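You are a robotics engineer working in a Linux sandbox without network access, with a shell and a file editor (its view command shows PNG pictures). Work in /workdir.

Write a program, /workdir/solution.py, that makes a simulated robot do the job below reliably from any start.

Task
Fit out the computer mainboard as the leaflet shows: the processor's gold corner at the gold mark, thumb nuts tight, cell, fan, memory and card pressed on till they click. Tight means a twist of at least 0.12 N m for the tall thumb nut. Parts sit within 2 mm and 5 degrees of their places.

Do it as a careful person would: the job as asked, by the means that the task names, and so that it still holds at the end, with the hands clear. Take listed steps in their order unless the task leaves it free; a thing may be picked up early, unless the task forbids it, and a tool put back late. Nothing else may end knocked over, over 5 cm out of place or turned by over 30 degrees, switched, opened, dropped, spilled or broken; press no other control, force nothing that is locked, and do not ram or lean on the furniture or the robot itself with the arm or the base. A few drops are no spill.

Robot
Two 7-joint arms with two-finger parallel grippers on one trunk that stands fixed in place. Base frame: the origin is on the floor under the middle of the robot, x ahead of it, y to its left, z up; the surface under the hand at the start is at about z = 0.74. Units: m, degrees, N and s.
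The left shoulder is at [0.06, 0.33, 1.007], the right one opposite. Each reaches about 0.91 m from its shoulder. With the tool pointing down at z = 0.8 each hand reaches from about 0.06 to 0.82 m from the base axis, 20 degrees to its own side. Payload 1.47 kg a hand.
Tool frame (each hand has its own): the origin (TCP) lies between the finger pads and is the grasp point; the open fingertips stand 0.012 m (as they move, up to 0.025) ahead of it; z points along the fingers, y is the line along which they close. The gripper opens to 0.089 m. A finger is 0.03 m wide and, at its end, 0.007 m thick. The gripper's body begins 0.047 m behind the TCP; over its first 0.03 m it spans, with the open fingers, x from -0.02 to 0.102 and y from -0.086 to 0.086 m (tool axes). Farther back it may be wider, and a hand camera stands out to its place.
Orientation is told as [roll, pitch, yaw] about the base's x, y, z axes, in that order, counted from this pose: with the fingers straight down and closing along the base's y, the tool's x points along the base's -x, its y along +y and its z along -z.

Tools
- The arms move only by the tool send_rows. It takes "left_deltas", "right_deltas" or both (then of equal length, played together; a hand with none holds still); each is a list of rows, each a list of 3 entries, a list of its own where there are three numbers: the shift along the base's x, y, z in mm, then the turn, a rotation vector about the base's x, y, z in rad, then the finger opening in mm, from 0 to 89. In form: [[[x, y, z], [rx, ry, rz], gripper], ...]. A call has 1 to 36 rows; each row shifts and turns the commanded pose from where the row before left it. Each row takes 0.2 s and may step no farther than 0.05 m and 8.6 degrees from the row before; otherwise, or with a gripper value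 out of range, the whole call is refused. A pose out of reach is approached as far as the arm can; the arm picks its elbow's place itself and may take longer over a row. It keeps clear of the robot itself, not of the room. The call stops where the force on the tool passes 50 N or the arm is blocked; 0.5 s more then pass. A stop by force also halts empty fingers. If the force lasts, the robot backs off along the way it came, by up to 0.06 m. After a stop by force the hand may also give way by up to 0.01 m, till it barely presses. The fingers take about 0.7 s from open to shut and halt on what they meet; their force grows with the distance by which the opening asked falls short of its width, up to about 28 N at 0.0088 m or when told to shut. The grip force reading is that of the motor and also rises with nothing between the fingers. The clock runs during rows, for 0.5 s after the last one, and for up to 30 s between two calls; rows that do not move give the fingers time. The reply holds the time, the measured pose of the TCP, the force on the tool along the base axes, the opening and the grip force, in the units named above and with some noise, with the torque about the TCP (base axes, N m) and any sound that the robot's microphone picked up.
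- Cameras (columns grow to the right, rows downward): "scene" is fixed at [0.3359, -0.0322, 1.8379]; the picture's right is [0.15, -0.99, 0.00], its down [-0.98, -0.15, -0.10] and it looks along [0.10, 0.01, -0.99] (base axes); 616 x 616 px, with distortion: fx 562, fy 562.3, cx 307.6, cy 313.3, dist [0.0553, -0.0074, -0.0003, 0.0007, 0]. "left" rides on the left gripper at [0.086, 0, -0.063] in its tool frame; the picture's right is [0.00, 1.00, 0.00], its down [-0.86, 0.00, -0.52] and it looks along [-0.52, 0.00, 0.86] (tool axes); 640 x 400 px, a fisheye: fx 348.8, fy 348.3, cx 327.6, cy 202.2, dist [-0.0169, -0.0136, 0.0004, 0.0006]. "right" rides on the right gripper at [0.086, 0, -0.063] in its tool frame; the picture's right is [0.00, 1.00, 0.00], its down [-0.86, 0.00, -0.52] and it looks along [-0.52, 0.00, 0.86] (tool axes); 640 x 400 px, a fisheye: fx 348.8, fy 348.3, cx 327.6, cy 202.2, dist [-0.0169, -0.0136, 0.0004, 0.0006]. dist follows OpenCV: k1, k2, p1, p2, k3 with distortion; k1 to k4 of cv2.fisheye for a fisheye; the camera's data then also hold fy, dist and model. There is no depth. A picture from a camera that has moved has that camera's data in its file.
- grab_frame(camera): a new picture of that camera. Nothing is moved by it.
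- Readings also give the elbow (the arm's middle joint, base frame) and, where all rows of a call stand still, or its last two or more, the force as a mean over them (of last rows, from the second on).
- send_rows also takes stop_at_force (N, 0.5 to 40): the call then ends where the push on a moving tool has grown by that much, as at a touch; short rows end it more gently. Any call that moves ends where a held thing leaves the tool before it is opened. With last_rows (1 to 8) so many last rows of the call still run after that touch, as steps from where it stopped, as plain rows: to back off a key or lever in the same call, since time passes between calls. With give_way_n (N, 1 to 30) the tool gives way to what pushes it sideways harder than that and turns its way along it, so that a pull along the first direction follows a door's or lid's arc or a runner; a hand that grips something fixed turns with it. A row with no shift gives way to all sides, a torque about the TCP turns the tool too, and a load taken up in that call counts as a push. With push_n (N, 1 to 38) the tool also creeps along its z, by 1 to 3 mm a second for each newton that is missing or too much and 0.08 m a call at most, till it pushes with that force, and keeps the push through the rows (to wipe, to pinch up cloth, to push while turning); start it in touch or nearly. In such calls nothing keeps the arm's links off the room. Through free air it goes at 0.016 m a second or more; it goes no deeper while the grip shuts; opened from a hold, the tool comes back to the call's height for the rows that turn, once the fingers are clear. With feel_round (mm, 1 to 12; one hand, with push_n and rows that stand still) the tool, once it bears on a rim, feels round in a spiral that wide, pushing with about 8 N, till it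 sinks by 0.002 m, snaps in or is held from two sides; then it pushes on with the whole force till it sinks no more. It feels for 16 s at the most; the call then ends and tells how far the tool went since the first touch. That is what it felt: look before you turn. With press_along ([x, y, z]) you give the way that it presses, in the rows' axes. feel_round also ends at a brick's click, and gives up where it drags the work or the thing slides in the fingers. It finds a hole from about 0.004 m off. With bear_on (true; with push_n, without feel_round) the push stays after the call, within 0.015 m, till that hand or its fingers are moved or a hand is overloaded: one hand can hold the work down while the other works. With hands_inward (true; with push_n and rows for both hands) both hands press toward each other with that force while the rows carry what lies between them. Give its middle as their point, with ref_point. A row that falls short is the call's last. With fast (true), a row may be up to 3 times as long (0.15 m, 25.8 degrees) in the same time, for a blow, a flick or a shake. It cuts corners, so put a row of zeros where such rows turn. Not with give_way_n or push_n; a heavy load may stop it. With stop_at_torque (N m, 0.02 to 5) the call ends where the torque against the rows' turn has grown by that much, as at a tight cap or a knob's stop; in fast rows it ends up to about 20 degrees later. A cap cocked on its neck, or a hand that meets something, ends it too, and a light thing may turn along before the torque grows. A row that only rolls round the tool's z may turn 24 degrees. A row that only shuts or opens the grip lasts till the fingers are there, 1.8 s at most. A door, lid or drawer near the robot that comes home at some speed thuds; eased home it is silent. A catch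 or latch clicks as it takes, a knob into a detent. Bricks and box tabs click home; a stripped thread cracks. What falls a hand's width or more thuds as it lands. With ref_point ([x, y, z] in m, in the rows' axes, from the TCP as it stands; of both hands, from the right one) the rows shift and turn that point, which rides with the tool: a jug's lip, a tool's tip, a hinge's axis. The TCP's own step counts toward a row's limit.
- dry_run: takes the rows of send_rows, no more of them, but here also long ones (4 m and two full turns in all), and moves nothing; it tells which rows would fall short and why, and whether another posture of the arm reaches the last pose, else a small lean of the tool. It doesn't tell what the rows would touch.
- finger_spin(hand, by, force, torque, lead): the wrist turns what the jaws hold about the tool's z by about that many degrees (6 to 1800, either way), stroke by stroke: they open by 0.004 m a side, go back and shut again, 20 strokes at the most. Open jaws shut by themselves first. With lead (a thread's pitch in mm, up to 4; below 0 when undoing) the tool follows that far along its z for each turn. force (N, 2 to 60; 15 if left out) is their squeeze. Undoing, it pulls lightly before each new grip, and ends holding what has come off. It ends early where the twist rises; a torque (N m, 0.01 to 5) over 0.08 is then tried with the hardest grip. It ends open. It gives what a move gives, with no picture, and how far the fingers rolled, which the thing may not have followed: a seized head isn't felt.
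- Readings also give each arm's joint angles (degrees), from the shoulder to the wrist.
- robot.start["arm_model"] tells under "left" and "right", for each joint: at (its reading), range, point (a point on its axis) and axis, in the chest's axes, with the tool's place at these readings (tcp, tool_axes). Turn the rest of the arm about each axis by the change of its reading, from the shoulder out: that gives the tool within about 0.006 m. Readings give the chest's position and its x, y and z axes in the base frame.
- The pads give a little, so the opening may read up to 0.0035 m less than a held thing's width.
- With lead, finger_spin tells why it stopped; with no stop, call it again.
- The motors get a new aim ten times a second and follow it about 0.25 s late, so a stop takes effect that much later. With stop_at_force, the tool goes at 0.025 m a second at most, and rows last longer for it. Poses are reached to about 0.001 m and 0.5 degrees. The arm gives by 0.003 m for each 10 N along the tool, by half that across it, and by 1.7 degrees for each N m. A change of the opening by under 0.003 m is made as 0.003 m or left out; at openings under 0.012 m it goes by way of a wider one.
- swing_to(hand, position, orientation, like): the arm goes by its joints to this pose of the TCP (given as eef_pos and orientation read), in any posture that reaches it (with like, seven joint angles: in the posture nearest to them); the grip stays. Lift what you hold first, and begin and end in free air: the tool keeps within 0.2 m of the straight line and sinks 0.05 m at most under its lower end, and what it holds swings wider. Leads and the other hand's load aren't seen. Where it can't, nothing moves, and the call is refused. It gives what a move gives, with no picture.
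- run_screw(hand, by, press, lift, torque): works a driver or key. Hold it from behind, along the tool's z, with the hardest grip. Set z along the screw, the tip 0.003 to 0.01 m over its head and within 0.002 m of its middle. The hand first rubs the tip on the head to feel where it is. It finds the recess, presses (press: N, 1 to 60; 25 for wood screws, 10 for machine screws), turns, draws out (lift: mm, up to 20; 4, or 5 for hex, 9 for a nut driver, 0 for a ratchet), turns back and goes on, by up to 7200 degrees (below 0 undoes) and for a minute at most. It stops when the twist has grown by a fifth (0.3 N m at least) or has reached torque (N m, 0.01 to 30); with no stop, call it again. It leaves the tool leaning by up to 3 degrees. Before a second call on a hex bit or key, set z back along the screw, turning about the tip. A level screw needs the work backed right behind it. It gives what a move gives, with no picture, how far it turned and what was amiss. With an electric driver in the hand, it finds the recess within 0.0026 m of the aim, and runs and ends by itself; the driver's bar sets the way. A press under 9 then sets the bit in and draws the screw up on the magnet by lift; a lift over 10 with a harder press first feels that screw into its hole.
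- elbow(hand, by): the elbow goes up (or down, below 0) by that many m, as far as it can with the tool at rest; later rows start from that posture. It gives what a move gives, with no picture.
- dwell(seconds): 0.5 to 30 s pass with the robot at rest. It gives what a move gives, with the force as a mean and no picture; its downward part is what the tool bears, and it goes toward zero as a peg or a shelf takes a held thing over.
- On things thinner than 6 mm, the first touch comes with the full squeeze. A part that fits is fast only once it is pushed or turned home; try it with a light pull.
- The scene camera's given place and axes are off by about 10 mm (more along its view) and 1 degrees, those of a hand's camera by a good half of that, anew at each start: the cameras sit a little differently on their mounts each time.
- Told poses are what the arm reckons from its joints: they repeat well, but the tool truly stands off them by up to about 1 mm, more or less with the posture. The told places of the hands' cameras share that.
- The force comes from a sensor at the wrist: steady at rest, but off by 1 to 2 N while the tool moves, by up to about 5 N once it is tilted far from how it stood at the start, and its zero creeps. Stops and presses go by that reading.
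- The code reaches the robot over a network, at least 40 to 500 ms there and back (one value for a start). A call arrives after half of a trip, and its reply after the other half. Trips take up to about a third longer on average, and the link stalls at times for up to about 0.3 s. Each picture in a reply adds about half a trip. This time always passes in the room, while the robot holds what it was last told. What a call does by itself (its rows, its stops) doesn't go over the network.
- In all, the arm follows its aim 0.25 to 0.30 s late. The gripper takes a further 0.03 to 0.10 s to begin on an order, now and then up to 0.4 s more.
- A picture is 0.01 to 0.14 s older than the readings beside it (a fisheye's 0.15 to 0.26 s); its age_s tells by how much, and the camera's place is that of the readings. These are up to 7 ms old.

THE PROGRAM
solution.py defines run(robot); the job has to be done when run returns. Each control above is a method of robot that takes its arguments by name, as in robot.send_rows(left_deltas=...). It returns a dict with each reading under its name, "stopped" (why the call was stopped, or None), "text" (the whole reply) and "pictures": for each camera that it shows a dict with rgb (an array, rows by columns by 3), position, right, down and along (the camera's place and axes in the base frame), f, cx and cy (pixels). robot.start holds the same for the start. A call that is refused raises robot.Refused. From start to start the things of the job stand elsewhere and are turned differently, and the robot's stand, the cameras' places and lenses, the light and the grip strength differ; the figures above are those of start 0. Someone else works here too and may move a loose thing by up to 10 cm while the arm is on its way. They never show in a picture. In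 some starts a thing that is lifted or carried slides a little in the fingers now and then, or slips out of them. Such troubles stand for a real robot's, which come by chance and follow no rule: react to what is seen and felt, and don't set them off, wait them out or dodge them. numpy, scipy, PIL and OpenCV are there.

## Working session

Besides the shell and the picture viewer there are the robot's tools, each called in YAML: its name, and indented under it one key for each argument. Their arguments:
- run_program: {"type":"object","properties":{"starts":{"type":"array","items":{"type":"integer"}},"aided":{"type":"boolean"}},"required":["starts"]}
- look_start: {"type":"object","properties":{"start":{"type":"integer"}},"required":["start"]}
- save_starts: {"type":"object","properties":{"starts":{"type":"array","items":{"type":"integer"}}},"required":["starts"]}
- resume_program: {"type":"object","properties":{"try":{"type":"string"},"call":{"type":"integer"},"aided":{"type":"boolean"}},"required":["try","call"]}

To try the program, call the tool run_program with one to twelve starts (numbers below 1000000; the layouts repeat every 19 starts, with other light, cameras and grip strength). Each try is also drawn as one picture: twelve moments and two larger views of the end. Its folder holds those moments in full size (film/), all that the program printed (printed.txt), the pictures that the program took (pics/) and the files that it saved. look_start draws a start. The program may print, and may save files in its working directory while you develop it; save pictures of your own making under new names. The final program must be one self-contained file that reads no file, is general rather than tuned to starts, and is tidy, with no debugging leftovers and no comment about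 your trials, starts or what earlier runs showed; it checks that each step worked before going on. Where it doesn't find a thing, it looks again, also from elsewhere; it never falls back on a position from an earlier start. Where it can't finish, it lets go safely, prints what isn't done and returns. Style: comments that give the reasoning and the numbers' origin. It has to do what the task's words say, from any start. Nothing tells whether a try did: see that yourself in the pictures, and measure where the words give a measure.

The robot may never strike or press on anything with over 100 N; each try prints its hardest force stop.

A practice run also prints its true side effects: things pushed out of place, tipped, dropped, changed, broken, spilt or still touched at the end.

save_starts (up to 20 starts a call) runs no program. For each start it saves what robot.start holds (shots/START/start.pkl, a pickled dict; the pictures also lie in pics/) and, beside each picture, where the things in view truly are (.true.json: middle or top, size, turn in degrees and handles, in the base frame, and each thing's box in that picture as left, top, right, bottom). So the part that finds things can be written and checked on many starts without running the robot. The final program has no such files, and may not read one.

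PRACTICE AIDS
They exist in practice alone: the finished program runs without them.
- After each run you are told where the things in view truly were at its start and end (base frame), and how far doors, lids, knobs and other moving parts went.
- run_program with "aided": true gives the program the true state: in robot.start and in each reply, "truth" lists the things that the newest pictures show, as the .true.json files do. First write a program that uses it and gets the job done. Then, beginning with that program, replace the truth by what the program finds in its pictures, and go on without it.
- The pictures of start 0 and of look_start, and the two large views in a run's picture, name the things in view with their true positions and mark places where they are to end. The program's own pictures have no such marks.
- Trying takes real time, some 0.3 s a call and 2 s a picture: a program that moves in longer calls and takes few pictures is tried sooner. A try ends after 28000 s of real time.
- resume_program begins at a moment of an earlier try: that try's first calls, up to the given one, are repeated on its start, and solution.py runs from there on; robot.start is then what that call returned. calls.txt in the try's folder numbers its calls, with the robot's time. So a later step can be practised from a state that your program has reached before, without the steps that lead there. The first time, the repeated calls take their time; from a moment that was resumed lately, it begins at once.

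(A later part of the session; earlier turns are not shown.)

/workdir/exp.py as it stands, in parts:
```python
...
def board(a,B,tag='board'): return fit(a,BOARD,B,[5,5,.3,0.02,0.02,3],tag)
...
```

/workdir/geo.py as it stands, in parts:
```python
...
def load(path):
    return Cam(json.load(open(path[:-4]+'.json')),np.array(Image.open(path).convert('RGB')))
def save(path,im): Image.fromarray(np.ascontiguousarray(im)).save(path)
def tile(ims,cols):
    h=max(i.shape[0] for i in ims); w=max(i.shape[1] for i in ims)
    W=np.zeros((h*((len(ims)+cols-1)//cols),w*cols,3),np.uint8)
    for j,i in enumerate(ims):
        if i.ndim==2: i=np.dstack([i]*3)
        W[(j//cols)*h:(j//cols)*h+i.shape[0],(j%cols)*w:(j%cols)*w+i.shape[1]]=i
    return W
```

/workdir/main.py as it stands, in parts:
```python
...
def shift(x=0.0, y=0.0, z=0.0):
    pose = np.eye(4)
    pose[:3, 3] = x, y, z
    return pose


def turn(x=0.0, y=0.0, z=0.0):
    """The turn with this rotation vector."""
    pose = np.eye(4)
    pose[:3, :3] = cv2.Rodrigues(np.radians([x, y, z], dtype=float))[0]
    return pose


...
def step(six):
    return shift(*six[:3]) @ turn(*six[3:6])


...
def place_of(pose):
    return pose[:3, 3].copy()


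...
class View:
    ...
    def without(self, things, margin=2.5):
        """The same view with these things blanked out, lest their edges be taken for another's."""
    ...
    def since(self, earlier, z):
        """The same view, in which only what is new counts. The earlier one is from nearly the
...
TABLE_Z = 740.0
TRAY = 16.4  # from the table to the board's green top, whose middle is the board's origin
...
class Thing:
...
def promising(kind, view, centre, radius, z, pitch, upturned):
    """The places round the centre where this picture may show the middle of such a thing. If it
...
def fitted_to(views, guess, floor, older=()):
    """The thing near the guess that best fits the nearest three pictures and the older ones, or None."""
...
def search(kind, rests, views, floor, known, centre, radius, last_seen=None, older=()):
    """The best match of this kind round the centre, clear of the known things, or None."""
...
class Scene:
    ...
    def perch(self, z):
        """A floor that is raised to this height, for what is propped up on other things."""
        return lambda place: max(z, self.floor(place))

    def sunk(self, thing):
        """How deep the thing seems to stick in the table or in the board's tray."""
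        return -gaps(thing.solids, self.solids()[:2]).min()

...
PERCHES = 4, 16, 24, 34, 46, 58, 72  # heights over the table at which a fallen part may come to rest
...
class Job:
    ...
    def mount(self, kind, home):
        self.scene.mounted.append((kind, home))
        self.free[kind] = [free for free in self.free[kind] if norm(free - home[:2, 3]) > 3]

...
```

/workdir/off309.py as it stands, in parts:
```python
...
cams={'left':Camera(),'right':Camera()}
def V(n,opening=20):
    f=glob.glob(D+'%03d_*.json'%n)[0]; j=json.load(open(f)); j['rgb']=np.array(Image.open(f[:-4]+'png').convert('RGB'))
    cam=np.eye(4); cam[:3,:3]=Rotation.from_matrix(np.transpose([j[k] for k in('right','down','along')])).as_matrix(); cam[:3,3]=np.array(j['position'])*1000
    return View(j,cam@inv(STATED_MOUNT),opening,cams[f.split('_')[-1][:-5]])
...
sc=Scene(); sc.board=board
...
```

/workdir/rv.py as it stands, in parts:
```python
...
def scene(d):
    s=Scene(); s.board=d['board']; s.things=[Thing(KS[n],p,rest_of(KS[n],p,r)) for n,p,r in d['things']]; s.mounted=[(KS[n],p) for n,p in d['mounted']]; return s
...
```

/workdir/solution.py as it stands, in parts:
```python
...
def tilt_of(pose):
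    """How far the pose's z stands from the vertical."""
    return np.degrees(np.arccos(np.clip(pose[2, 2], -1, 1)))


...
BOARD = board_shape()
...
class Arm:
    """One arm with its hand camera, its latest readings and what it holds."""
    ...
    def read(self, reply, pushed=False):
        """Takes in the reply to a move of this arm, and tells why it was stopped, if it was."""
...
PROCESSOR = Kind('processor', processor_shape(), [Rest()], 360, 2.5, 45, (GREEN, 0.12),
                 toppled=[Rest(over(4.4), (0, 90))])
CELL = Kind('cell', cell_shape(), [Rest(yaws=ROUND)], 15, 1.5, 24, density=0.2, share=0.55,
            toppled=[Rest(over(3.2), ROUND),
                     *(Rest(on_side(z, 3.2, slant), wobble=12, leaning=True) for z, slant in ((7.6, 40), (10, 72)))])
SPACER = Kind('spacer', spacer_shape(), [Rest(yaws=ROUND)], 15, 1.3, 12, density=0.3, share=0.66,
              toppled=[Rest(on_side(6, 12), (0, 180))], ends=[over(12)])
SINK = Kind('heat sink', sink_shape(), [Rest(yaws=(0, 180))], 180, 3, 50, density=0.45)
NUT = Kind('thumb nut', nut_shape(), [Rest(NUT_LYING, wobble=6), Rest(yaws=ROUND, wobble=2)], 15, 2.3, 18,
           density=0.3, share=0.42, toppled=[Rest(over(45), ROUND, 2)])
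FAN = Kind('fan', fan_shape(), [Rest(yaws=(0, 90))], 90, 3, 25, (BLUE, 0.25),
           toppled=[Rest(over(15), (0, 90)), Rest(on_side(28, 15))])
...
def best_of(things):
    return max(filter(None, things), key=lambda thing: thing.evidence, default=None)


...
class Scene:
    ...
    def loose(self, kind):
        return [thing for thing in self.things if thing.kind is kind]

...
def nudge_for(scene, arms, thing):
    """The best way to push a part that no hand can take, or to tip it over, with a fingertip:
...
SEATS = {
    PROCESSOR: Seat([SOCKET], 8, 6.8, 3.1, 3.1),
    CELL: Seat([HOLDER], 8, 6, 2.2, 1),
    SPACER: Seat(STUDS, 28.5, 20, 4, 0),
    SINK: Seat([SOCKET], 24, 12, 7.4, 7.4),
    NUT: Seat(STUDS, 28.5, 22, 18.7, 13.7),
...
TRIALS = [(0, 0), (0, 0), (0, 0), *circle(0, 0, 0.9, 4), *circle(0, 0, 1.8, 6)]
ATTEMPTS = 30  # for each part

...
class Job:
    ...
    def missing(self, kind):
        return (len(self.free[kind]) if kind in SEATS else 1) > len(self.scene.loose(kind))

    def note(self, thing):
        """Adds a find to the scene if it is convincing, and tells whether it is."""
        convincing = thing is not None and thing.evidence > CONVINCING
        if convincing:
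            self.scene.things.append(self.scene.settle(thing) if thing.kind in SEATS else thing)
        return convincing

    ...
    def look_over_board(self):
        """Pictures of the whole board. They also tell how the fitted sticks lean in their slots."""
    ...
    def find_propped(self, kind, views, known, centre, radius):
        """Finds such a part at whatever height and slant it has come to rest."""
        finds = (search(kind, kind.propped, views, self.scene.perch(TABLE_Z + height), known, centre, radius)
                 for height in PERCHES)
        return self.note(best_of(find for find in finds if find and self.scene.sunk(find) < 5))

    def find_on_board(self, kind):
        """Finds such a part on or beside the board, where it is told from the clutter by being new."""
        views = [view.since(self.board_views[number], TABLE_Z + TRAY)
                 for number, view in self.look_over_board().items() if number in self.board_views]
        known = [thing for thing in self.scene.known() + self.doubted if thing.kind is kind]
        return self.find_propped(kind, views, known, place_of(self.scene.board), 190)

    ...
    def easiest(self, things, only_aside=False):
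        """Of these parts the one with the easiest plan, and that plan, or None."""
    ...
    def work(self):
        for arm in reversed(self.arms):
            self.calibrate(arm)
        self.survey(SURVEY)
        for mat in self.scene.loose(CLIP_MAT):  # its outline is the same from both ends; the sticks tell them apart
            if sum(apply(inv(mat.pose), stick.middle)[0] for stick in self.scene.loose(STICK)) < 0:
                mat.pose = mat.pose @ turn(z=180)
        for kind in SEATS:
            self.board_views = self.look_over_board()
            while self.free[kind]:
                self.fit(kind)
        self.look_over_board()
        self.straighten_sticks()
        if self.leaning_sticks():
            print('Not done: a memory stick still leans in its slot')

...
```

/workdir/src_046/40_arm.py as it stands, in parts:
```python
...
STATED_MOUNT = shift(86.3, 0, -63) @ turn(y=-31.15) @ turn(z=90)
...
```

```bash
cd /workdir && diff runs/047_start309/solution.py solution.py && echo same; cat > off309d.py <<'EOF'
from off309 import *
j=Job.__new__(Job); j.scene=sc; j.doubted=[]; j.free={k:list(s.places) for k,s in SEATS.items()}; j.free[NUT]=j.free[NUT][:1]; j.arms=[None,None]; j.upset=set()
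for k in PROCESSOR,CELL,SPACER,SINK: j.free[k]=[]
j.board_views={i:V(n) for i,n in enumerate((375,378,381))}
j.looks=lambda *a,**k:{i:V(n) for i,n in enumerate((753,756,759))}
print(j.find_on_board(NUT),[ (t.middle,t.share) for t in sc.things],j.missing(NUT))
f=Fake=type('F',(),{})(); f.start=pickle.load(open(sorted(glob.glob('runs/04*/start.pkl'))[-1],'rb'))
j.arms=l,r=Arm(f,'left'),Arm(f,'right'); l.partner,r.partner=r,l
t0=time.time(); b=j.easiest(sc.loose(NUT)); print('plan',b and (b[1].arm.name,b[1].cost,b[1].final,b[1].grip.use,bool(b[1].handover)),time.time()-t0)
print('nudge',nudge_for(sc,j.arms,sc.things[0]))
EOF
timeout 100 python3 off309d.py; awk 'NR>=462 && NR<=480 || NR>=690 && NR<=725' runs/047_start309/calls.txt | tr '\n' ';'
```

```text
same
True [(array([645.71,  90.2 , 778.76]), np.float64(0.7945739645844015))] False
plan ('left', np.float64(1.3288842898172921), False, 1, True) 0.409374475479126
nudge (<main.Arm object at 0x7f5f551aecf0>, 0, array([[  1.  ,  -0.02,   0.  , 646.09],
       [ -0.02,  -1.  ,   0.  , 112.19],
       [  0.  ,   0.  ,  -1.  , 802.98],
       [  0.  ,   0.  ,   0.  ,   1.  ]]), array([[  1.  ,  -0.02,   0.  , 645.54],
       [ -0.02,  -1.  ,   0.  ,  80.2 ],
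       [  0.  ,   0.  ,  -1.  , 802.98],
       [  0.  ,   0.  ,   0.  ,   1.  ]]))
462 830.5 s grab_frame;463 832.2 s send_rows;464 832.4 s grab_frame;465 838.2 s swing_to;466 839.7 s send_rows;467 839.8 s grab_frame;468 841.9 s swing_to;469 844.0 s send_rows;470 844.1 s grab_frame;471 845.6 s swing_to;472 846.9 s send_rows;473 847.0 s grab_frame;474 852.7 s swing_to;475 853.9 s send_rows;476 854.1 s grab_frame;477 855.2 s swing_to;478 856.5 s send_rows;479 856.6 s grab_frame;480 863.2 s swing_to;690 1272.9 s grab_frame;691 1274.6 s send_rows;692 1274.8 s grab_frame;693 1278.5 s send_rows;694 1283.3 s swing_to;695 1284.5 s send_rows;696 1284.7 s grab_frame;697 1286.0 s swing_to;698 1287.2 s send_rows;699 1287.4 s grab_frame;700 1288.7 s swing_to;701 1290.0 s send_rows;702 1290.1 s grab_frame;703 1298.3 s swing_to;704 1299.6 s send_rows;705 1302.3 s swing_to;706 1303.8 s send_rows;707 1303.9 s grab_frame;708 1305.1 s swing_to;709 1306.4 s send_rows;710 1306.5 s grab_frame;711 1330.9 s swing_to;712 1332.3 s send_rows;713 1332.5 s grab_frame;714 1334.2 s send_rows;715 1334.4 s grab_frame;716 1340.0 s swing_to;717 1341.3 s send_rows;718 1341.5 s grab_frame;719 1343.4 s swing_to;720 1345.4 s send_rows;721 1345.6 s grab_frame;722 1369.8 s swing_to;723 1371.2 s send_rows;724 1371.4 s grab_frame;725 1373.1 s send_rows;
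```

View /workdir/v/t753.png

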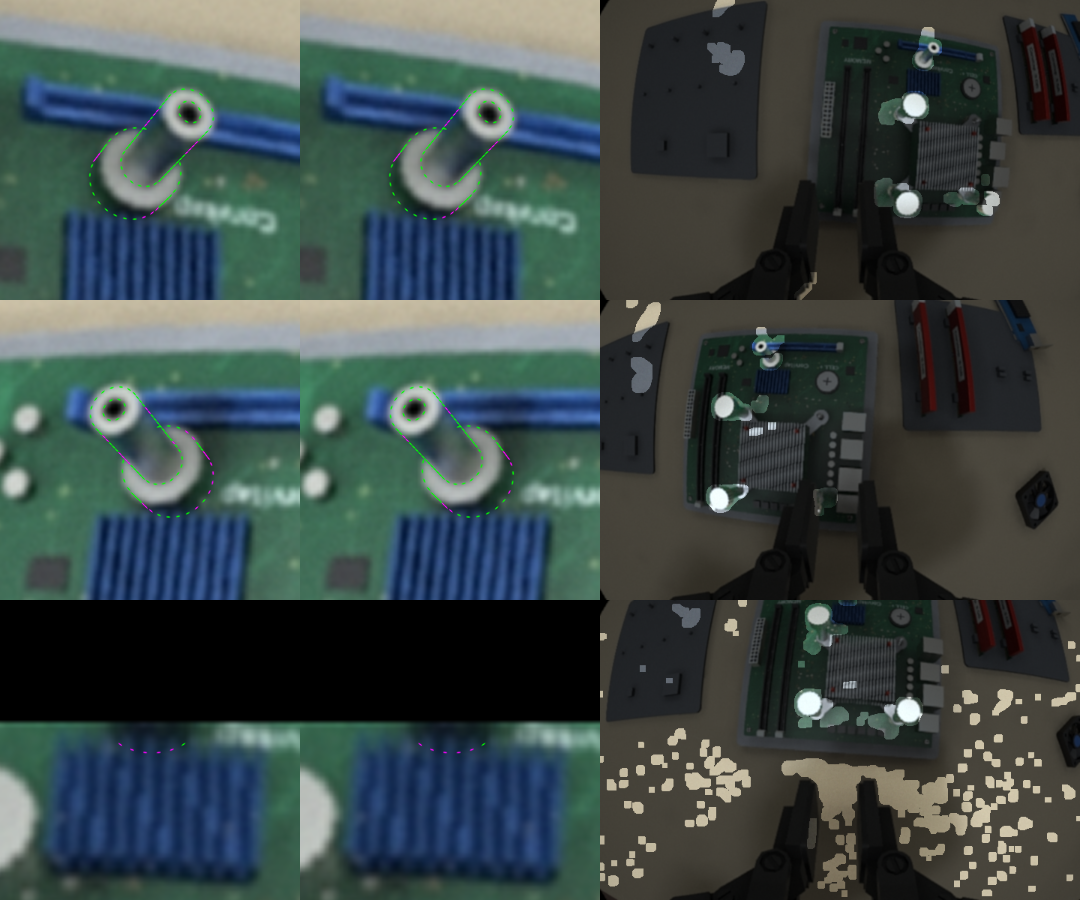

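```bash
cd /workdir && cat > off309e.py <<'EOF'
from off309 import *
cam=cams['left']; m0=cam.mount.copy(); print(inv(STATED_MOUNT)@m0,cam.balance)
known=[t for t in sc.known() if t.kind is NUT]
rng=np.random.default_rng(0)
for trial in range(8):
    cam.mount=m0@step([*rng.normal(0,1,3),*rng.normal(0,0.15,3)]) if trial else m0
    views=[V(n).since(V(o),TABLE_Z+TRAY) for n,o in zip((753,756,759),(375,378,381))]
    out=[]
    t0=time.time()
    for h in 4,34:
        pl=[promising(NUT,v.without(known),board[:2,3],190,TABLE_Z+max(h,TRAY),1.5*NUT.slack,True) for v in views]
        f=search(NUT,NUT.propped,views,sc.perch(TABLE_Z+h),known,place_of(board),190)
        out.append(([len(p) for p in pl],f and (np.round(f.middle),round(f.evidence),round(sc.sunk(f),1))))
    print(out,round(time.time()-t0,1),flush=True)
EOF
timeout 100 python3 off309e.py; sed -n 93,135p src/40_arm.py
```

```text
[[ 1.    0.   -0.    4.89]
 [-0.    1.    0.01  2.64]
 [ 0.   -0.01  1.   -7.1 ]
 [ 0.    0.    0.    1.  ]] [1.06 0.95 1.  ]
[([136, 125, 667], (array([646.,  90., 779.]), 82, np.float64(0.3))), ([121, 112, 644], (array([646.,  90., 779.]), 80, np.float64(0.3)))] 5.3
[([136, 123, 687], (array([646.,  90., 778.]), 78, np.float64(0.9))), ([119, 112, 644], (array([646.,  90., 778.]), 77, np.float64(0.9)))] 4.5
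[([122, 133, 668], (array([644.,  89., 779.]), 80, np.float64(-0.1))), ([126, 107, 651], (array([644.,  89., 779.]), 80, np.float64(-0.1)))] 5.2
[([126, 115, 656], (array([646.,  93., 780.]), 81, np.float64(-0.8))), ([122, 99, 652], (array([646.,  93., 780.]), 81, np.float64(-0.8)))] 4.5
[([126, 125, 648], (array([645.,  90., 779.]), 76, np.float64(-0.1))), ([120, 107, 637], (array([645.,  90., 779.]), 76, np.float64(-0.1)))] 4.5
[([122, 122, 650], (array([645.,  90., 779.]), 80, np.float64(-0.2))), ([118, 110, 651], (array([645.,  90., 779.]), 79, np.float64(-0.2)))] 4.9
[([135, 121, 693], (array([646.,  91., 779.]), 81, np.float64(0.0))), ([129, 115, 646], (array([646.,  91., 779.]), 80, np.float64(0.0)))] 5.0
[([139, 122, 687], (array([647.,  91., 778.]), 63, np.float64(0.7))), ([130, 108, 659], (array([647.,  91., 778.]), 65, np.float64(1.0)))] 6.5

class Slipped(Setback):
    def __init__(self, thing):
        super().__init__(f'the {thing.kind.name} has slipped out of the fingers')
        self.thing = thing


class Arm:
    """One arm with its hand camera, its latest readings and what it holds."""

    def __init__(self, robot, name):
        self.robot, self.name, self.partner = robot, name, None
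        self.chain, self.camera = Chain(robot.start, name), Camera()
        self.parking = PARKING[name]
        self.too_high = 0.0  # by so much its heights read too high
        self.load = self.grip = None  # the held thing, in the tool's frame, and how it is held
        self.clicks = 0
        self.take_readings(robot.start)
        self.aim = self.pose  # the commanded pose, from which the rows count
        self.jaws = min(self.opening, WIDE_OPEN)  # the commanded opening

    def take_readings(self, reply):
        def reading(key):
            return np.array(reply[f'{self.name}_{key}'], float)

        self.pose = shift(*1000 * reading('eef_pos') - self.too_high * UP)
        self.pose[:3, :3] = Rotation.from_euler('xyz', reading('orientation'), degrees=True).as_matrix()
        self.pose = self.pose @ FINGERS_DOWN
        self.opening, self.joints, self.force = 1000 * reading('opening'), reading('joint angles'), reading('ft_force')

    def read(self, reply, pushed=False):
        """Takes in the reply to a move of this arm, and tells why it was stopped, if it was."""
        for arm in self, self.partner:
            arm.take_readings(reply)
        self.clicks += bool(re.search('heard:.*(snap|click)', reply['text']))
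        # A stop or a push moves the commanded pose, too.
        if reply['stopped'] or pushed:
            self.aim = self.pose
        for arm in self, self.partner:
            told = arm is self and 'left the tool' in str(reply['stopped'])
            if arm.load and (arm.opening < arm.grip.least - 1 or told):
                thing, arm.load = arm.held, None
                raise Slipped(thing)
```

```bash
cd /workdir && python3 - <<'EOF'
import json,glob,re,numpy as np
for run in sorted(glob.glob('runs/04[67]_*')):
    fs=sorted((int(re.search(r'pics/(\d+)_',f).group(1)),f) for f in glob.glob(run+'/pics/*.json') if 'true' not in f and 'scene' not in f)
    s=''
    for n,f in fs:
        if n<120 or n>(810 if '309' in run else 2000): continue
        j=json.load(open(f)); p=np.array(j['position'])*1000; down=j['along'][2]<-0.995
        s+=(f' [{n}' if down and abs(p[2]-1000)<4 and not s.endswith('B') else '')+('B' if down and abs(p[2]-1000)<4 else 's' if down and abs(p[2]-980)<4 else '.')
    print(run[5:],re.sub(r'\.{2,}','..',s))
EOF
grep -n "def smoothed" -B3 -A8 src/20_vision.py; sed -n 135,157p src/40_arm.py; sed -n 14,34p src/80_job.py
```

```text
046_start304 .. [145BBB.. [196BBB.. [314BBB.. [349BBB..ss..ss..ss..ss.. [934BBB.. [980BBB.. [1082BBB.. [1142BBB
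046_start307 .. [145BBB.. [195BBB.. [313BBB.. [352BBB..ss.. [877BBB.. [922BBB.. [1025BBB. [1046BBB.. [1107BBB
046_start312 .. [149BBB.. [200BBB.. [320BBB.. [355BBB..ss..ss.. [868BBB.. [910BBB.. [1043BBB. [1060BBB. [1075BBB. [1093BBB.. [1153BBB
046_start314 .. [147BBB.. [197BBB.. [344BBB.. [385BBB.. [864BBB.. [909BBB.. [1029BBB.. [1088BBB
047_start305 .. [146BBB.. [200BBB.. [249BBB.. [359BBB.. [413BB.. [446BBB.. [484BBB..ss..ss..ss.. [1014BBB.. [1060BBB.. [1199BBB. [1220BBB. [1240BBB. [1261BBB.. [1322BBB. [1343BBB. [1364BBB
047_start309 .. [145BBB.. [196BBB.. [314BBB.. [353BBB.. [375BBB..ss.. [516BBBss.. [753BBBss..ss..ss.. [801BBB
047_start310 .. [144BBB.. [194BBB.. [297BBBss.. [339BBB.. [374BBB..ss.. [843BBB.. [889BBB.. [1020BBB. [1037BBB.. [1097BBB
047_start316 .. [144BBB.. [193BBB.. [232BBBBBBBBBBB.. [287BBBss..ss..ss..ss..ss [454BBBBBBBBBBBBBB.. [528BBB.. [566BBB.. [1010BBB.. [1054BBB.. [1156BBBBBBBBBBBBBBBBBBBBBBBBBBBBBBB.. [1309BBB
047_start319 .. [143BBB.. [194BBB.. [316BBB.. [355BBB.. [834BBB.. [880BBB.. [982BBB.. [1042BBB
047_start321 . [134BBB..ss.. [229BBB.. [277BBB.. [393BBB.. [428BBB.. [869BBB.. [921BBB.. [1022BBB.. [1124BBB
209-
210-
211-@functools.lru_cache(maxsize=8)
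212:def smoothed(view, blur, balance):
213-    return cv2.GaussianBlur(view.raw * np.float32(balance), (0, 0), blur)
214-
215-
216-def contrast_of(inside, outside, weights, relative=True):
217-    change = inside - outside
218-    contrast = np.where(weights.any(-1), np.einsum('...j,...j', change, weights),
219-                        0.8 * np.sqrt(np.einsum('...j,...j', change, change)))
220-    return contrast / (np.einsum('...j->...', inside + outside) / 6 + 40) if relative else contrast
                raise Slipped(thing)
        return reply['stopped']

    def count_heights_from(self, too_high):
        self.too_high += too_high
        self.pose, self.aim = shift(z=-too_high) @ self.pose, shift(z=-too_high) @ self.aim

    @property
    def held(self):
        return Thing(self.load.kind, self.pose @ self.load.pose)

    @property
    def solids(self):
        return solids(self.pose, gripper(self.opening))

    def solids_at(self, tools):
        """The hand and its load at these poses."""
        if not self.load:
            return solids(tools, gripper(max(self.jaws, self.opening), min(self.jaws, self.opening)))
        return np.concatenate([solids(tools, gripper(self.opening)),
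                               solids(tools @ self.load.pose, self.load.kind.shape.boxes)], -3)

    def look(self):
        self.places = [np.array(place, float) for place in places]
        self.clear, self.entered, self.release, self.home, self.push = clear, entered, release, home, push


# In the leaflet's order. The heights come from lowering each part till it touches. The fan clicks
# at about 19 N, a stick at 12 to 19 N and the card at 5 N; from 27 N on, they slide in the fingers.
SEATS = {
    PROCESSOR: Seat([SOCKET], 8, 6.8, 3.1, 3.1),
    CELL: Seat([HOLDER], 8, 6, 2.2, 1),
    SPACER: Seat(STUDS, 28.5, 20, 4, 0),
    SINK: Seat([SOCKET], 24, 12, 7.4, 7.4),
    NUT: Seat(STUDS, 28.5, 22, 18.7, 13.7),
    FAN: Seat([SOCKET], 49, 44.5, 41, 41, push=30),
    STICK: Seat([(x, 21.4) for x in MEMORY_SLOTS], 15, 10.5, 1, 1, push=21),
    CARD: Seat([(-22, CARD_SLOT)], 12, 5, 0.7, 0.7, push=21),
}

# Big and plain things come first, so that they are blanked out when the small ones are sought.
SEARCH_ORDER = LEAFLET, PEG_MAT, CLIP_MAT, STICK, CARD, FAN, SINK, PROCESSOR, NUT, CELL, SPACER
# Small parts are first sought within this distance of the peg mat, on which they are laid out.
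NEAR_PEG_MAT = {PROCESSOR: 120, NUT: 270, CELL: 110, SPACER: 280}
```

```bash
cd /workdir && cat > off309f.py <<'EOF'
from off309 import *
known=[t for t in sc.known() if t.kind is NUT]
for ns in (516,519,522),(753,756,759):
    views=[V(n).since(V(o),TABLE_Z+TRAY) for n,o in zip(ns,(353,356,359))]
    for h in PERCHES:
        t0=time.time()
        pl=[promising(NUT,v.without(known),board[:2,3],190,TABLE_Z+max(h,TRAY),1.5*NUT.slack,True) for v in views]
        f=search(NUT,NUT.propped,views,sc.perch(TABLE_Z+h),known,place_of(board),190)
        print(ns,h,[len(p) for p in pl],f and (np.round(f.middle),round(f.evidence),round(sc.sunk(f),1)),round(time.time()-t0,1),flush=True)
    truth=Thing(NUT,shift(645.7,90.2,801.2)@turn(y=180),NUT.propped[2]); f=fitted_to([v.without(known) for v in views],truth,sc.floor)
    print('truth',f and (f.middle,f.share,f.evidence))
save('v/t.png',np.vstack([np.hstack([V(o).raw,v.raw*(0.35+0.65*v.changed[...,None])]) for v,o in zip(views[:2],(353,356))]))
EOF
timeout 100 python3 off309f.py
```

```text
(516, 519, 522) 4 [80, 156, 46] (array([646.,  90., 779.]), 78, np.float64(0.3)) 1.3
(516, 519, 522) 16 [80, 156, 46] (array([646.,  90., 779.]), 78, np.float64(0.3)) 1.3
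(516, 519, 522) 24 [84, 147, 68] (array([646.,  90., 779.]), 78, np.float64(0.0)) 1.2
(516, 519, 522) 34 [86, 144, 95] (array([646.,  90., 779.]), 78, np.float64(-0.2)) 1.2
(516, 519, 522) 46 [93, 153, 93] None 1.2
(516, 519, 522) 58 [89, 151, 78] None 1.0
(516, 519, 522) 72 [76, 166, 67] None 1.0
truth (array([645.71,  90.27, 778.7 ]), np.float64(0.7682767386067294), np.float64(77.13670599478436))
(753, 756, 759) 4 [124, 139, 31] (array([646.,  90., 779.]), 84, np.float64(0.3)) 1.3
(753, 756, 759) 16 [124, 139, 31] (array([646.,  90., 779.]), 84, np.float64(0.3)) 1.3
(753, 756, 759) 24 [135, 148, 52] (array([646.,  90., 779.]), 83, np.float64(0.1)) 1.4
(753, 756, 759) 34 [122, 149, 78] (array([646.,  90., 779.]), 86, np.float64(0.3)) 1.4
(753, 756, 759) 46 [134, 162, 95] (array([646.,  90., 779.]), 85, np.float64(0.3)) 1.5
(753, 756, 759) 58 [115, 179, 101] None 1.2
(753, 756, 759) 72 [113, 179, 89] None 1.1
truth (array([645.75,  90.17, 778.7 ]), np.float64(0.7997116623274739), np.float64(82.6692525696354))
```

View /workdir/v/t.png

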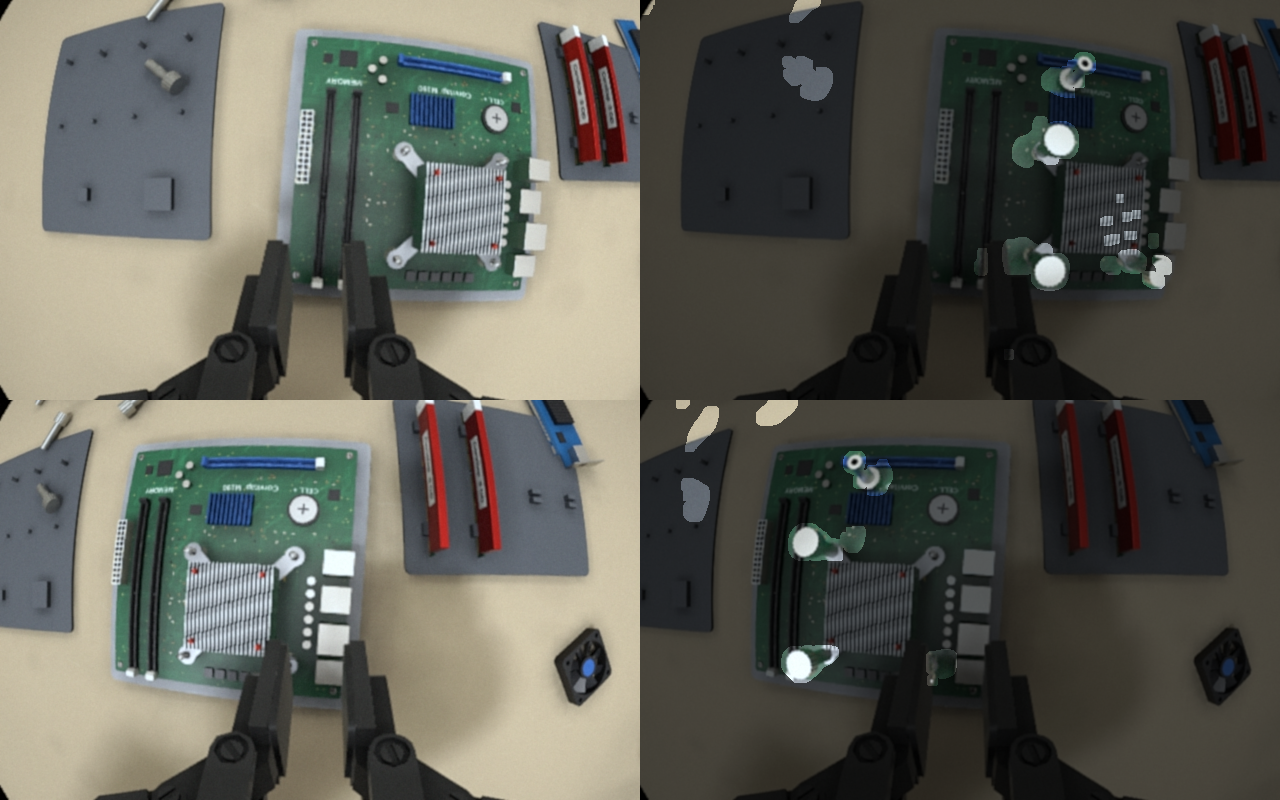

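```bash
cd /workdir && python3 - <<'EOF'
s=open('sol_046.py').read()
old="""        return self.note(best_of(find for find in finds if find and self.scene.sunk(find) < 5))
"""
new="""        finds = list(finds)
        d = lambda t: (np.round(t.middle).tolist(), round(tilt_of(t.pose)), round(float(t.share), 2), round(float(t.evidence)))
        print('PROPPED', kind.name, radius, 'views', len(views), 'board', np.round(place_of(self.scene.board), 1), 'known', [d(t) for t in known],
              'finds', [f and (d(f), round(float(self.scene.sunk(f)), 1)) for f in finds])
        import pickle
        self.dumps = getattr(self, 'dumps', 0) + 1
        if self.dumps < 5:
            pickle.dump(dict(views=[(v.raw, v.changed, v.pose, v.opening, v.camera.balance) for v in views],
                             things=[(t.kind.name, t.pose) for t in self.scene.things]), open(f'dump{self.dumps}.pkl', 'wb'))
"""+old
assert s.count(old)==1; s=s.replace(old,new)
old="""        for kind in SEATS:
            self.board_views = self.look_over_board()
"""
new="""        print('survey', [(t.kind.name, np.round(t.middle).tolist(), round(float(t.evidence))) for t in self.scene.things if t.kind is NUT],
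              [(a.too_high, np.round(place_of(inv(STATED_MOUNT) @ a.camera.mount), 1), a.camera.balance) for a in self.arms])
        for kind in SEATS:
            if kind is FAN:
                return
            self.board_views = self.look_over_board()
"""
assert s.count(old)==1; s=s.replace(old,new)
s=s.replace("ATTEMPTS = 30","ATTEMPTS = 6")
open('solution.py','w').write(s)
EOF
python3 -c "import solution"
```

```text
(no output)
```

run_program:
  starts: [309]
  aided: true

```text
start 309: the program ran to its end; ended at 534 s after 234 calls; force stops 0; side effects: none; picture: runs/048_start309/film.png
truly, at the start (base frame, m): computer mainboard middle [0.583, 0.095, 0.761], turned 86.0 degrees; processor middle [0.56, 0.305, 0.753], turned -90.0 degrees; finned heat sink middle [0.38, -0.037, 0.759], turned -39.0 degrees; nylon spacer middle [0.497, 0.241, 0.746], turned 135.0 degrees; nylon spacer middle [0.592, 0.455, 0.75], turned -160.0 degrees; nylon spacer middle [0.494, 0.392, 0.746], turned -54.0 degrees; nylon spacer middle [0.396, 0.262, 0.746], turned 52.0 degrees; coin cell middle [0.56, 0.39, 0.753], turned -90.0 degrees; tall thumb nut middle [0.821, 0.373, 0.747], turned 72.0 degrees; tall thumb nut middle [0.743, 0.323, 0.749], turned 149.0 degrees; tall thumb nut middle [0.663, 0.306, 0.752], turned 54.0 degrees; tall thumb nut middle [0.754, 0.201, 0.748], turned -47.0 degrees; square fan middle [0.494, -0.227, 0.747], turned -58.0 degrees; memory stick middle [0.656, -0.062, 0.761], turned -89.0 degrees; memory stick middle [0.657, -0.104, 0.761], turned -89.0 degrees; network card middle [0.738, -0.22, 0.751], turned 16.0 degrees
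truly, at the end (base frame, m): computer mainboard middle [0.583, 0.095, 0.761], turned 86.0 degrees; processor middle [0.582, 0.212, 0.747], turned -8.0 degrees; finned heat sink middle [0.38, -0.037, 0.759], turned -39.0 degrees; nylon spacer middle [0.497, 0.241, 0.746], turned 135.0 degrees; nylon spacer middle [0.592, 0.455, 0.75], turned -160.0 degrees; nylon spacer middle [0.494, 0.392, 0.746], turned -54.0 degrees; nylon spacer middle [0.396, 0.262, 0.746], turned 52.0 degrees; coin cell middle [0.56, 0.39, 0.753], turned -90.0 degrees; tall thumb nut middle [0.821, 0.373, 0.747], turned 72.0 degrees; tall thumb nut middle [0.743, 0.323, 0.749], turned 58.0 degrees; tall thumb nut middle [0.662, 0.307, 0.751], turned 119.0 degrees; tall thumb nut middle [0.754, 0.201, 0.748], turned -47.0 degrees; square fan middle [0.494, -0.227, 0.747], turned -58.0 degrees; memory stick middle [0.656, -0.062, 0.761], turned -89.0 degrees; memory stick middle [0.657, -0.104, 0.761], turned -89.0 degrees; network card middle [0.738, -0.22, 0.751], turned 16.0 degrees
ut', [743.0, 323.0, 750.0], 45), ('thumb nut', [663.0, 307.0, 751.0], 44), ('thumb nut', [819.0, 369.0, 748.0], 33)] [(np.float64(0.06486757270874932), array([ 4.4,  2.1, -7. ]), array([1.0434655, 0.9644554, 0.9958079], dtype=float32)), (np.float64(0.06486757270874932), array([-1.6,  5.7, 15.2]), array([1.0066727, 0.9709692, 1.0229455], dtype=float32))]
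the fingers did not get hold of the processor; trying again
the processor has slipped out of the fingers; trying again
PROPPED processor 190 views 3 board [583.2  95.3 756.4] known [] finds [(([570.0, 214.0, 747.0], 14, 0.77, 243), 8.3), (([570.0, 214.0, 747.0], 14, 0.77, 243), 8.3), (([570.0, 214.0, 748.0], 14, 0.77, 244), 8.1), (([570.0, 214.0, 748.0], 14, 0.77, 244), 8.0), (([570.0, 215.0, 745.0], 156, 0.7, 167), 5.4), None, None]
PROPPED processor 100 views 2 board [583.2  95.3 756.4] known [([583.0, 95.0, 762.0], 0, 0.0, 0)] finds [None, None, (([569.0, 211.0, 756.0], 14, 0.56, 28), 2.0), (([566.0, 203.0, 772.0], 145, 0.67, 35), -2.0), (([564.0, 200.0, 783.0], 143, 0.61, 28), -12.1), (([563.0, 196.0, 795.0], 139, 0.59, 26), -22.8), (([557.0, 193.0, 810.0], 170, 0.37, 4), -40.0)]
the processor lies otherwise than it seemed; trying again
the fingers did not get hold of the processor; trying again
PROPPED processor 190 views 3 board [583.2  95.3 756.4] known [] finds [(([578.0, 213.0, 747.0], 14, 0.75, 234), 8.3), (([578.0, 213.0, 747.0], 15, 0.75, 233), 8.2), (([578.0, 213.0, 747.0], 15, 0.75, 233), 8.1), (([578.0, 213.0, 747.0], 15, 0.75, 233), 8.2), None, None, None]
PROPPED processor 100 views 2 board [583.2  95.3 756.4] known [([583.0, 95.0, 762.0], 0, 0.0, 0)] finds [None, None, (([577.0, 209.0, 758.0], 9, 0.49, 20), 2.6), (([574.0, 217.0, 785.0], 146, 0.44, 22), -21.1), (([572.0, 200.0, 783.0], 148, 0.62, 29), -14.6), (([567.0, 197.0, 796.0], 174, 0.42, 9), -35.6), (([564.0, 194.0, 811.0], 170, 0.38, 5), -40.0)]
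PROPPED processor 190 views 3 board [583.2  95.3 756.4] known [] finds [(([578.0, 213.0, 747.0], 15, 0.76, 241), 8.0), (([578.0, 213.0, 747.0], 15, 0.76, 241), 8.0), (([578.0, 213.0, 747.0], 15, 0.76, 241), 8.0), (([578.0, 213.0, 747.0], 15, 0.76, 241), 8.0), (([578.0, 213.0, 747.0], 15, 0.76, 241), 8.0), None, None]
the processor lies otherwise than it seemed; trying again
the fingers did not get hold of the processor; trying again
Stopped, as the processor could not be fitted. Not done: 1 x processor, 1 x cell, 4 x spacer, 1 x heat sink, 4 x thumb nut, 1 x fan, 2 x memory stick, 1 x card
```

```bash
cd /workdir && cp sol_046.py solution.py
```

```text
(no output)
```

```bash
cd /workdir && cmp solution.py sol_046.py && head -c 900 runs/048_start309/printed.txt; echo; cat > off309g.py <<'EOF'
from off309 import *
d=pickle.load(open('runs/048_start309/dump1.pkl','rb'))
fs=glob.glob('runs/048_start309/pics/*_left.png')
for raw,ch,pose,op,bal in d['views']:
    e=[(np.abs(np.array(Image.open(f).convert('RGB')).astype(int)-raw).mean(),f) for f in fs]; print(min(e),raw.dtype,place_of(pose),op)
print([(n,place_of(p)) for n,p in d['things']])
# the real scene of the survey, with the board search of the failed try
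KS={k.name:k for k in vars(main).values() if isinstance(k,Kind)}
cams['left'].balance=d['views'][0][4]
sc.things=[Thing(KS[n],p) for n,p in d['things'] if KS[n] not in (PROCESSOR,CELL,SPACER,SINK,NUT)]
j=Job.__new__(Job); j.scene=sc; j.doubted=[]; j.free={k:list(s.places) for k,s in SEATS.items()}; j.free[NUT]=j.free[NUT][:1]; j.arms=[None,None]
j.board_views={i:V(n) for i,n in enumerate((353,356,359))}
j.looks=lambda *a,**k:{i:V(n) for i,n in enumerate((753,756,759))}
print(j.find_on_board(NUT),[(t.middle,t.share) for t in sc.loose(NUT)],j.missing(NUT))
print(BOARD.boxes[0])
# what the picture after the first slip shows
sc.things=[t for t in sc.things if t.kind is not NUT]; keep=sc.mounted; sc.mounted=[m for m in keep if m[0] is not NUT]
j.looks=lambda *a,**k:{i:V(n) for i,n in enumerate((375,378,381))}
print(j.find_on_board(NUT),[(t.middle,t.share,t.evidence,tilt_of(t.pose)) for t in sc.loose(NUT)])
save('v/t.png',tile([V(n).raw for n in (375,378,511,513,519,749)],2))
EOF
timeout 120 python3 off309g.py
```

```text
survey [('thumb nut', [753.0, 201.0, 748.0], 70), ('thumb nut', [743.0, 323.0, 750.0], 45), ('thumb nut', [663.0, 307.0, 751.0], 44), ('thumb nut', [819.0, 369.0, 748.0], 33)] [(np.float64(0.06486757270874932), array([ 4.4,  2.1, -7. ]), array([1.0434655, 0.9644554, 0.9958079], dtype=float32)), (np.float64(0.06486757270874932), array([-1.6,  5.7, 15.2]), array([1.0066727, 0.9709692, 1.0229455], dtype=float32))]
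the fingers did not get hold of the processor; trying again
the processor has slipped out of the fingers; trying again
PROPPED processor 190 views 3 board [583.2  95.3 756.4] known [] finds [(([570.0, 214.0, 747.0], 14, 0.77, 243), 8.3), (([570.0, 214.0, 747.0], 14, 0.77, 243), 8.3), (([570.0, 214.0, 748.0], 14, 0.77, 244), 8.1), (([570.0, 214.0, 748.0], 14, 0.77, 244), 8.0), (([570.0, 215.0, 745.0], 156, 0.7, 167), 5.4), None, None]
PROPPED processor 100 views 2 board [583.2  95.
(np.float64(0.0), 'runs/048_start309/pics/149_left.png') uint8 [ 556.67  166.04 1006.95] 19.599999999999998
(np.float64(0.0), 'runs/048_start309/pics/152_left.png') uint8 [ 556.43   15.82 1007.56] 19.599999999999998
(np.float64(0.0), 'runs/048_start309/pics/155_left.png') uint8 [ 481.36   90.46 1006.83] 19.599999999999998
[('leaflet', array([796.13, 112.53, 740.14])), ('peg mat', array([627.84, 360.  , 739.81])), ('clip mat', array([ 657.22, -136.55,  739.96])), ('memory stick', array([ 656.43, -103.63,  744.55])), ('memory stick', array([655.32, -61.67, 744.46])), ('card', array([ 736.02, -187.76,  745.9 ])), ('fan', array([ 493.74, -227.69,  740.01])), ('heat sink', array([379.5 , -37.25, 740.02])), ('thumb nut', array([768.63, 185.01, 746.34])), ('thumb nut', array([723.85, 334.51, 748.92])), ('thumb nut', array([675.87, 324.81, 748.23])), ('thumb nut', array([802.39, 384.72, 746.6 ])), ('cell', array([559.84, 390.  , 750.85])), ('spacer', array([395.6 , 262.24, 740.17])), ('spacer', array([591.85, 455.21, 743.97])), ('spacer', array([497.35, 241.48, 740.12])), ('spacer', array([493.72, 391.61, 739.98]))]
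True [(array([645.75,  90.17, 778.76]), np.float64(0.8182292170294496))] False
[[-106.  -106.   -16.4]
 [ 106.   106.     0. ]]
True [(array([653.02,  91.94, 780.36]), np.float64(0.7828293850348296), np.float64(79.69797176613), np.float64(156.94061706303444))]
```

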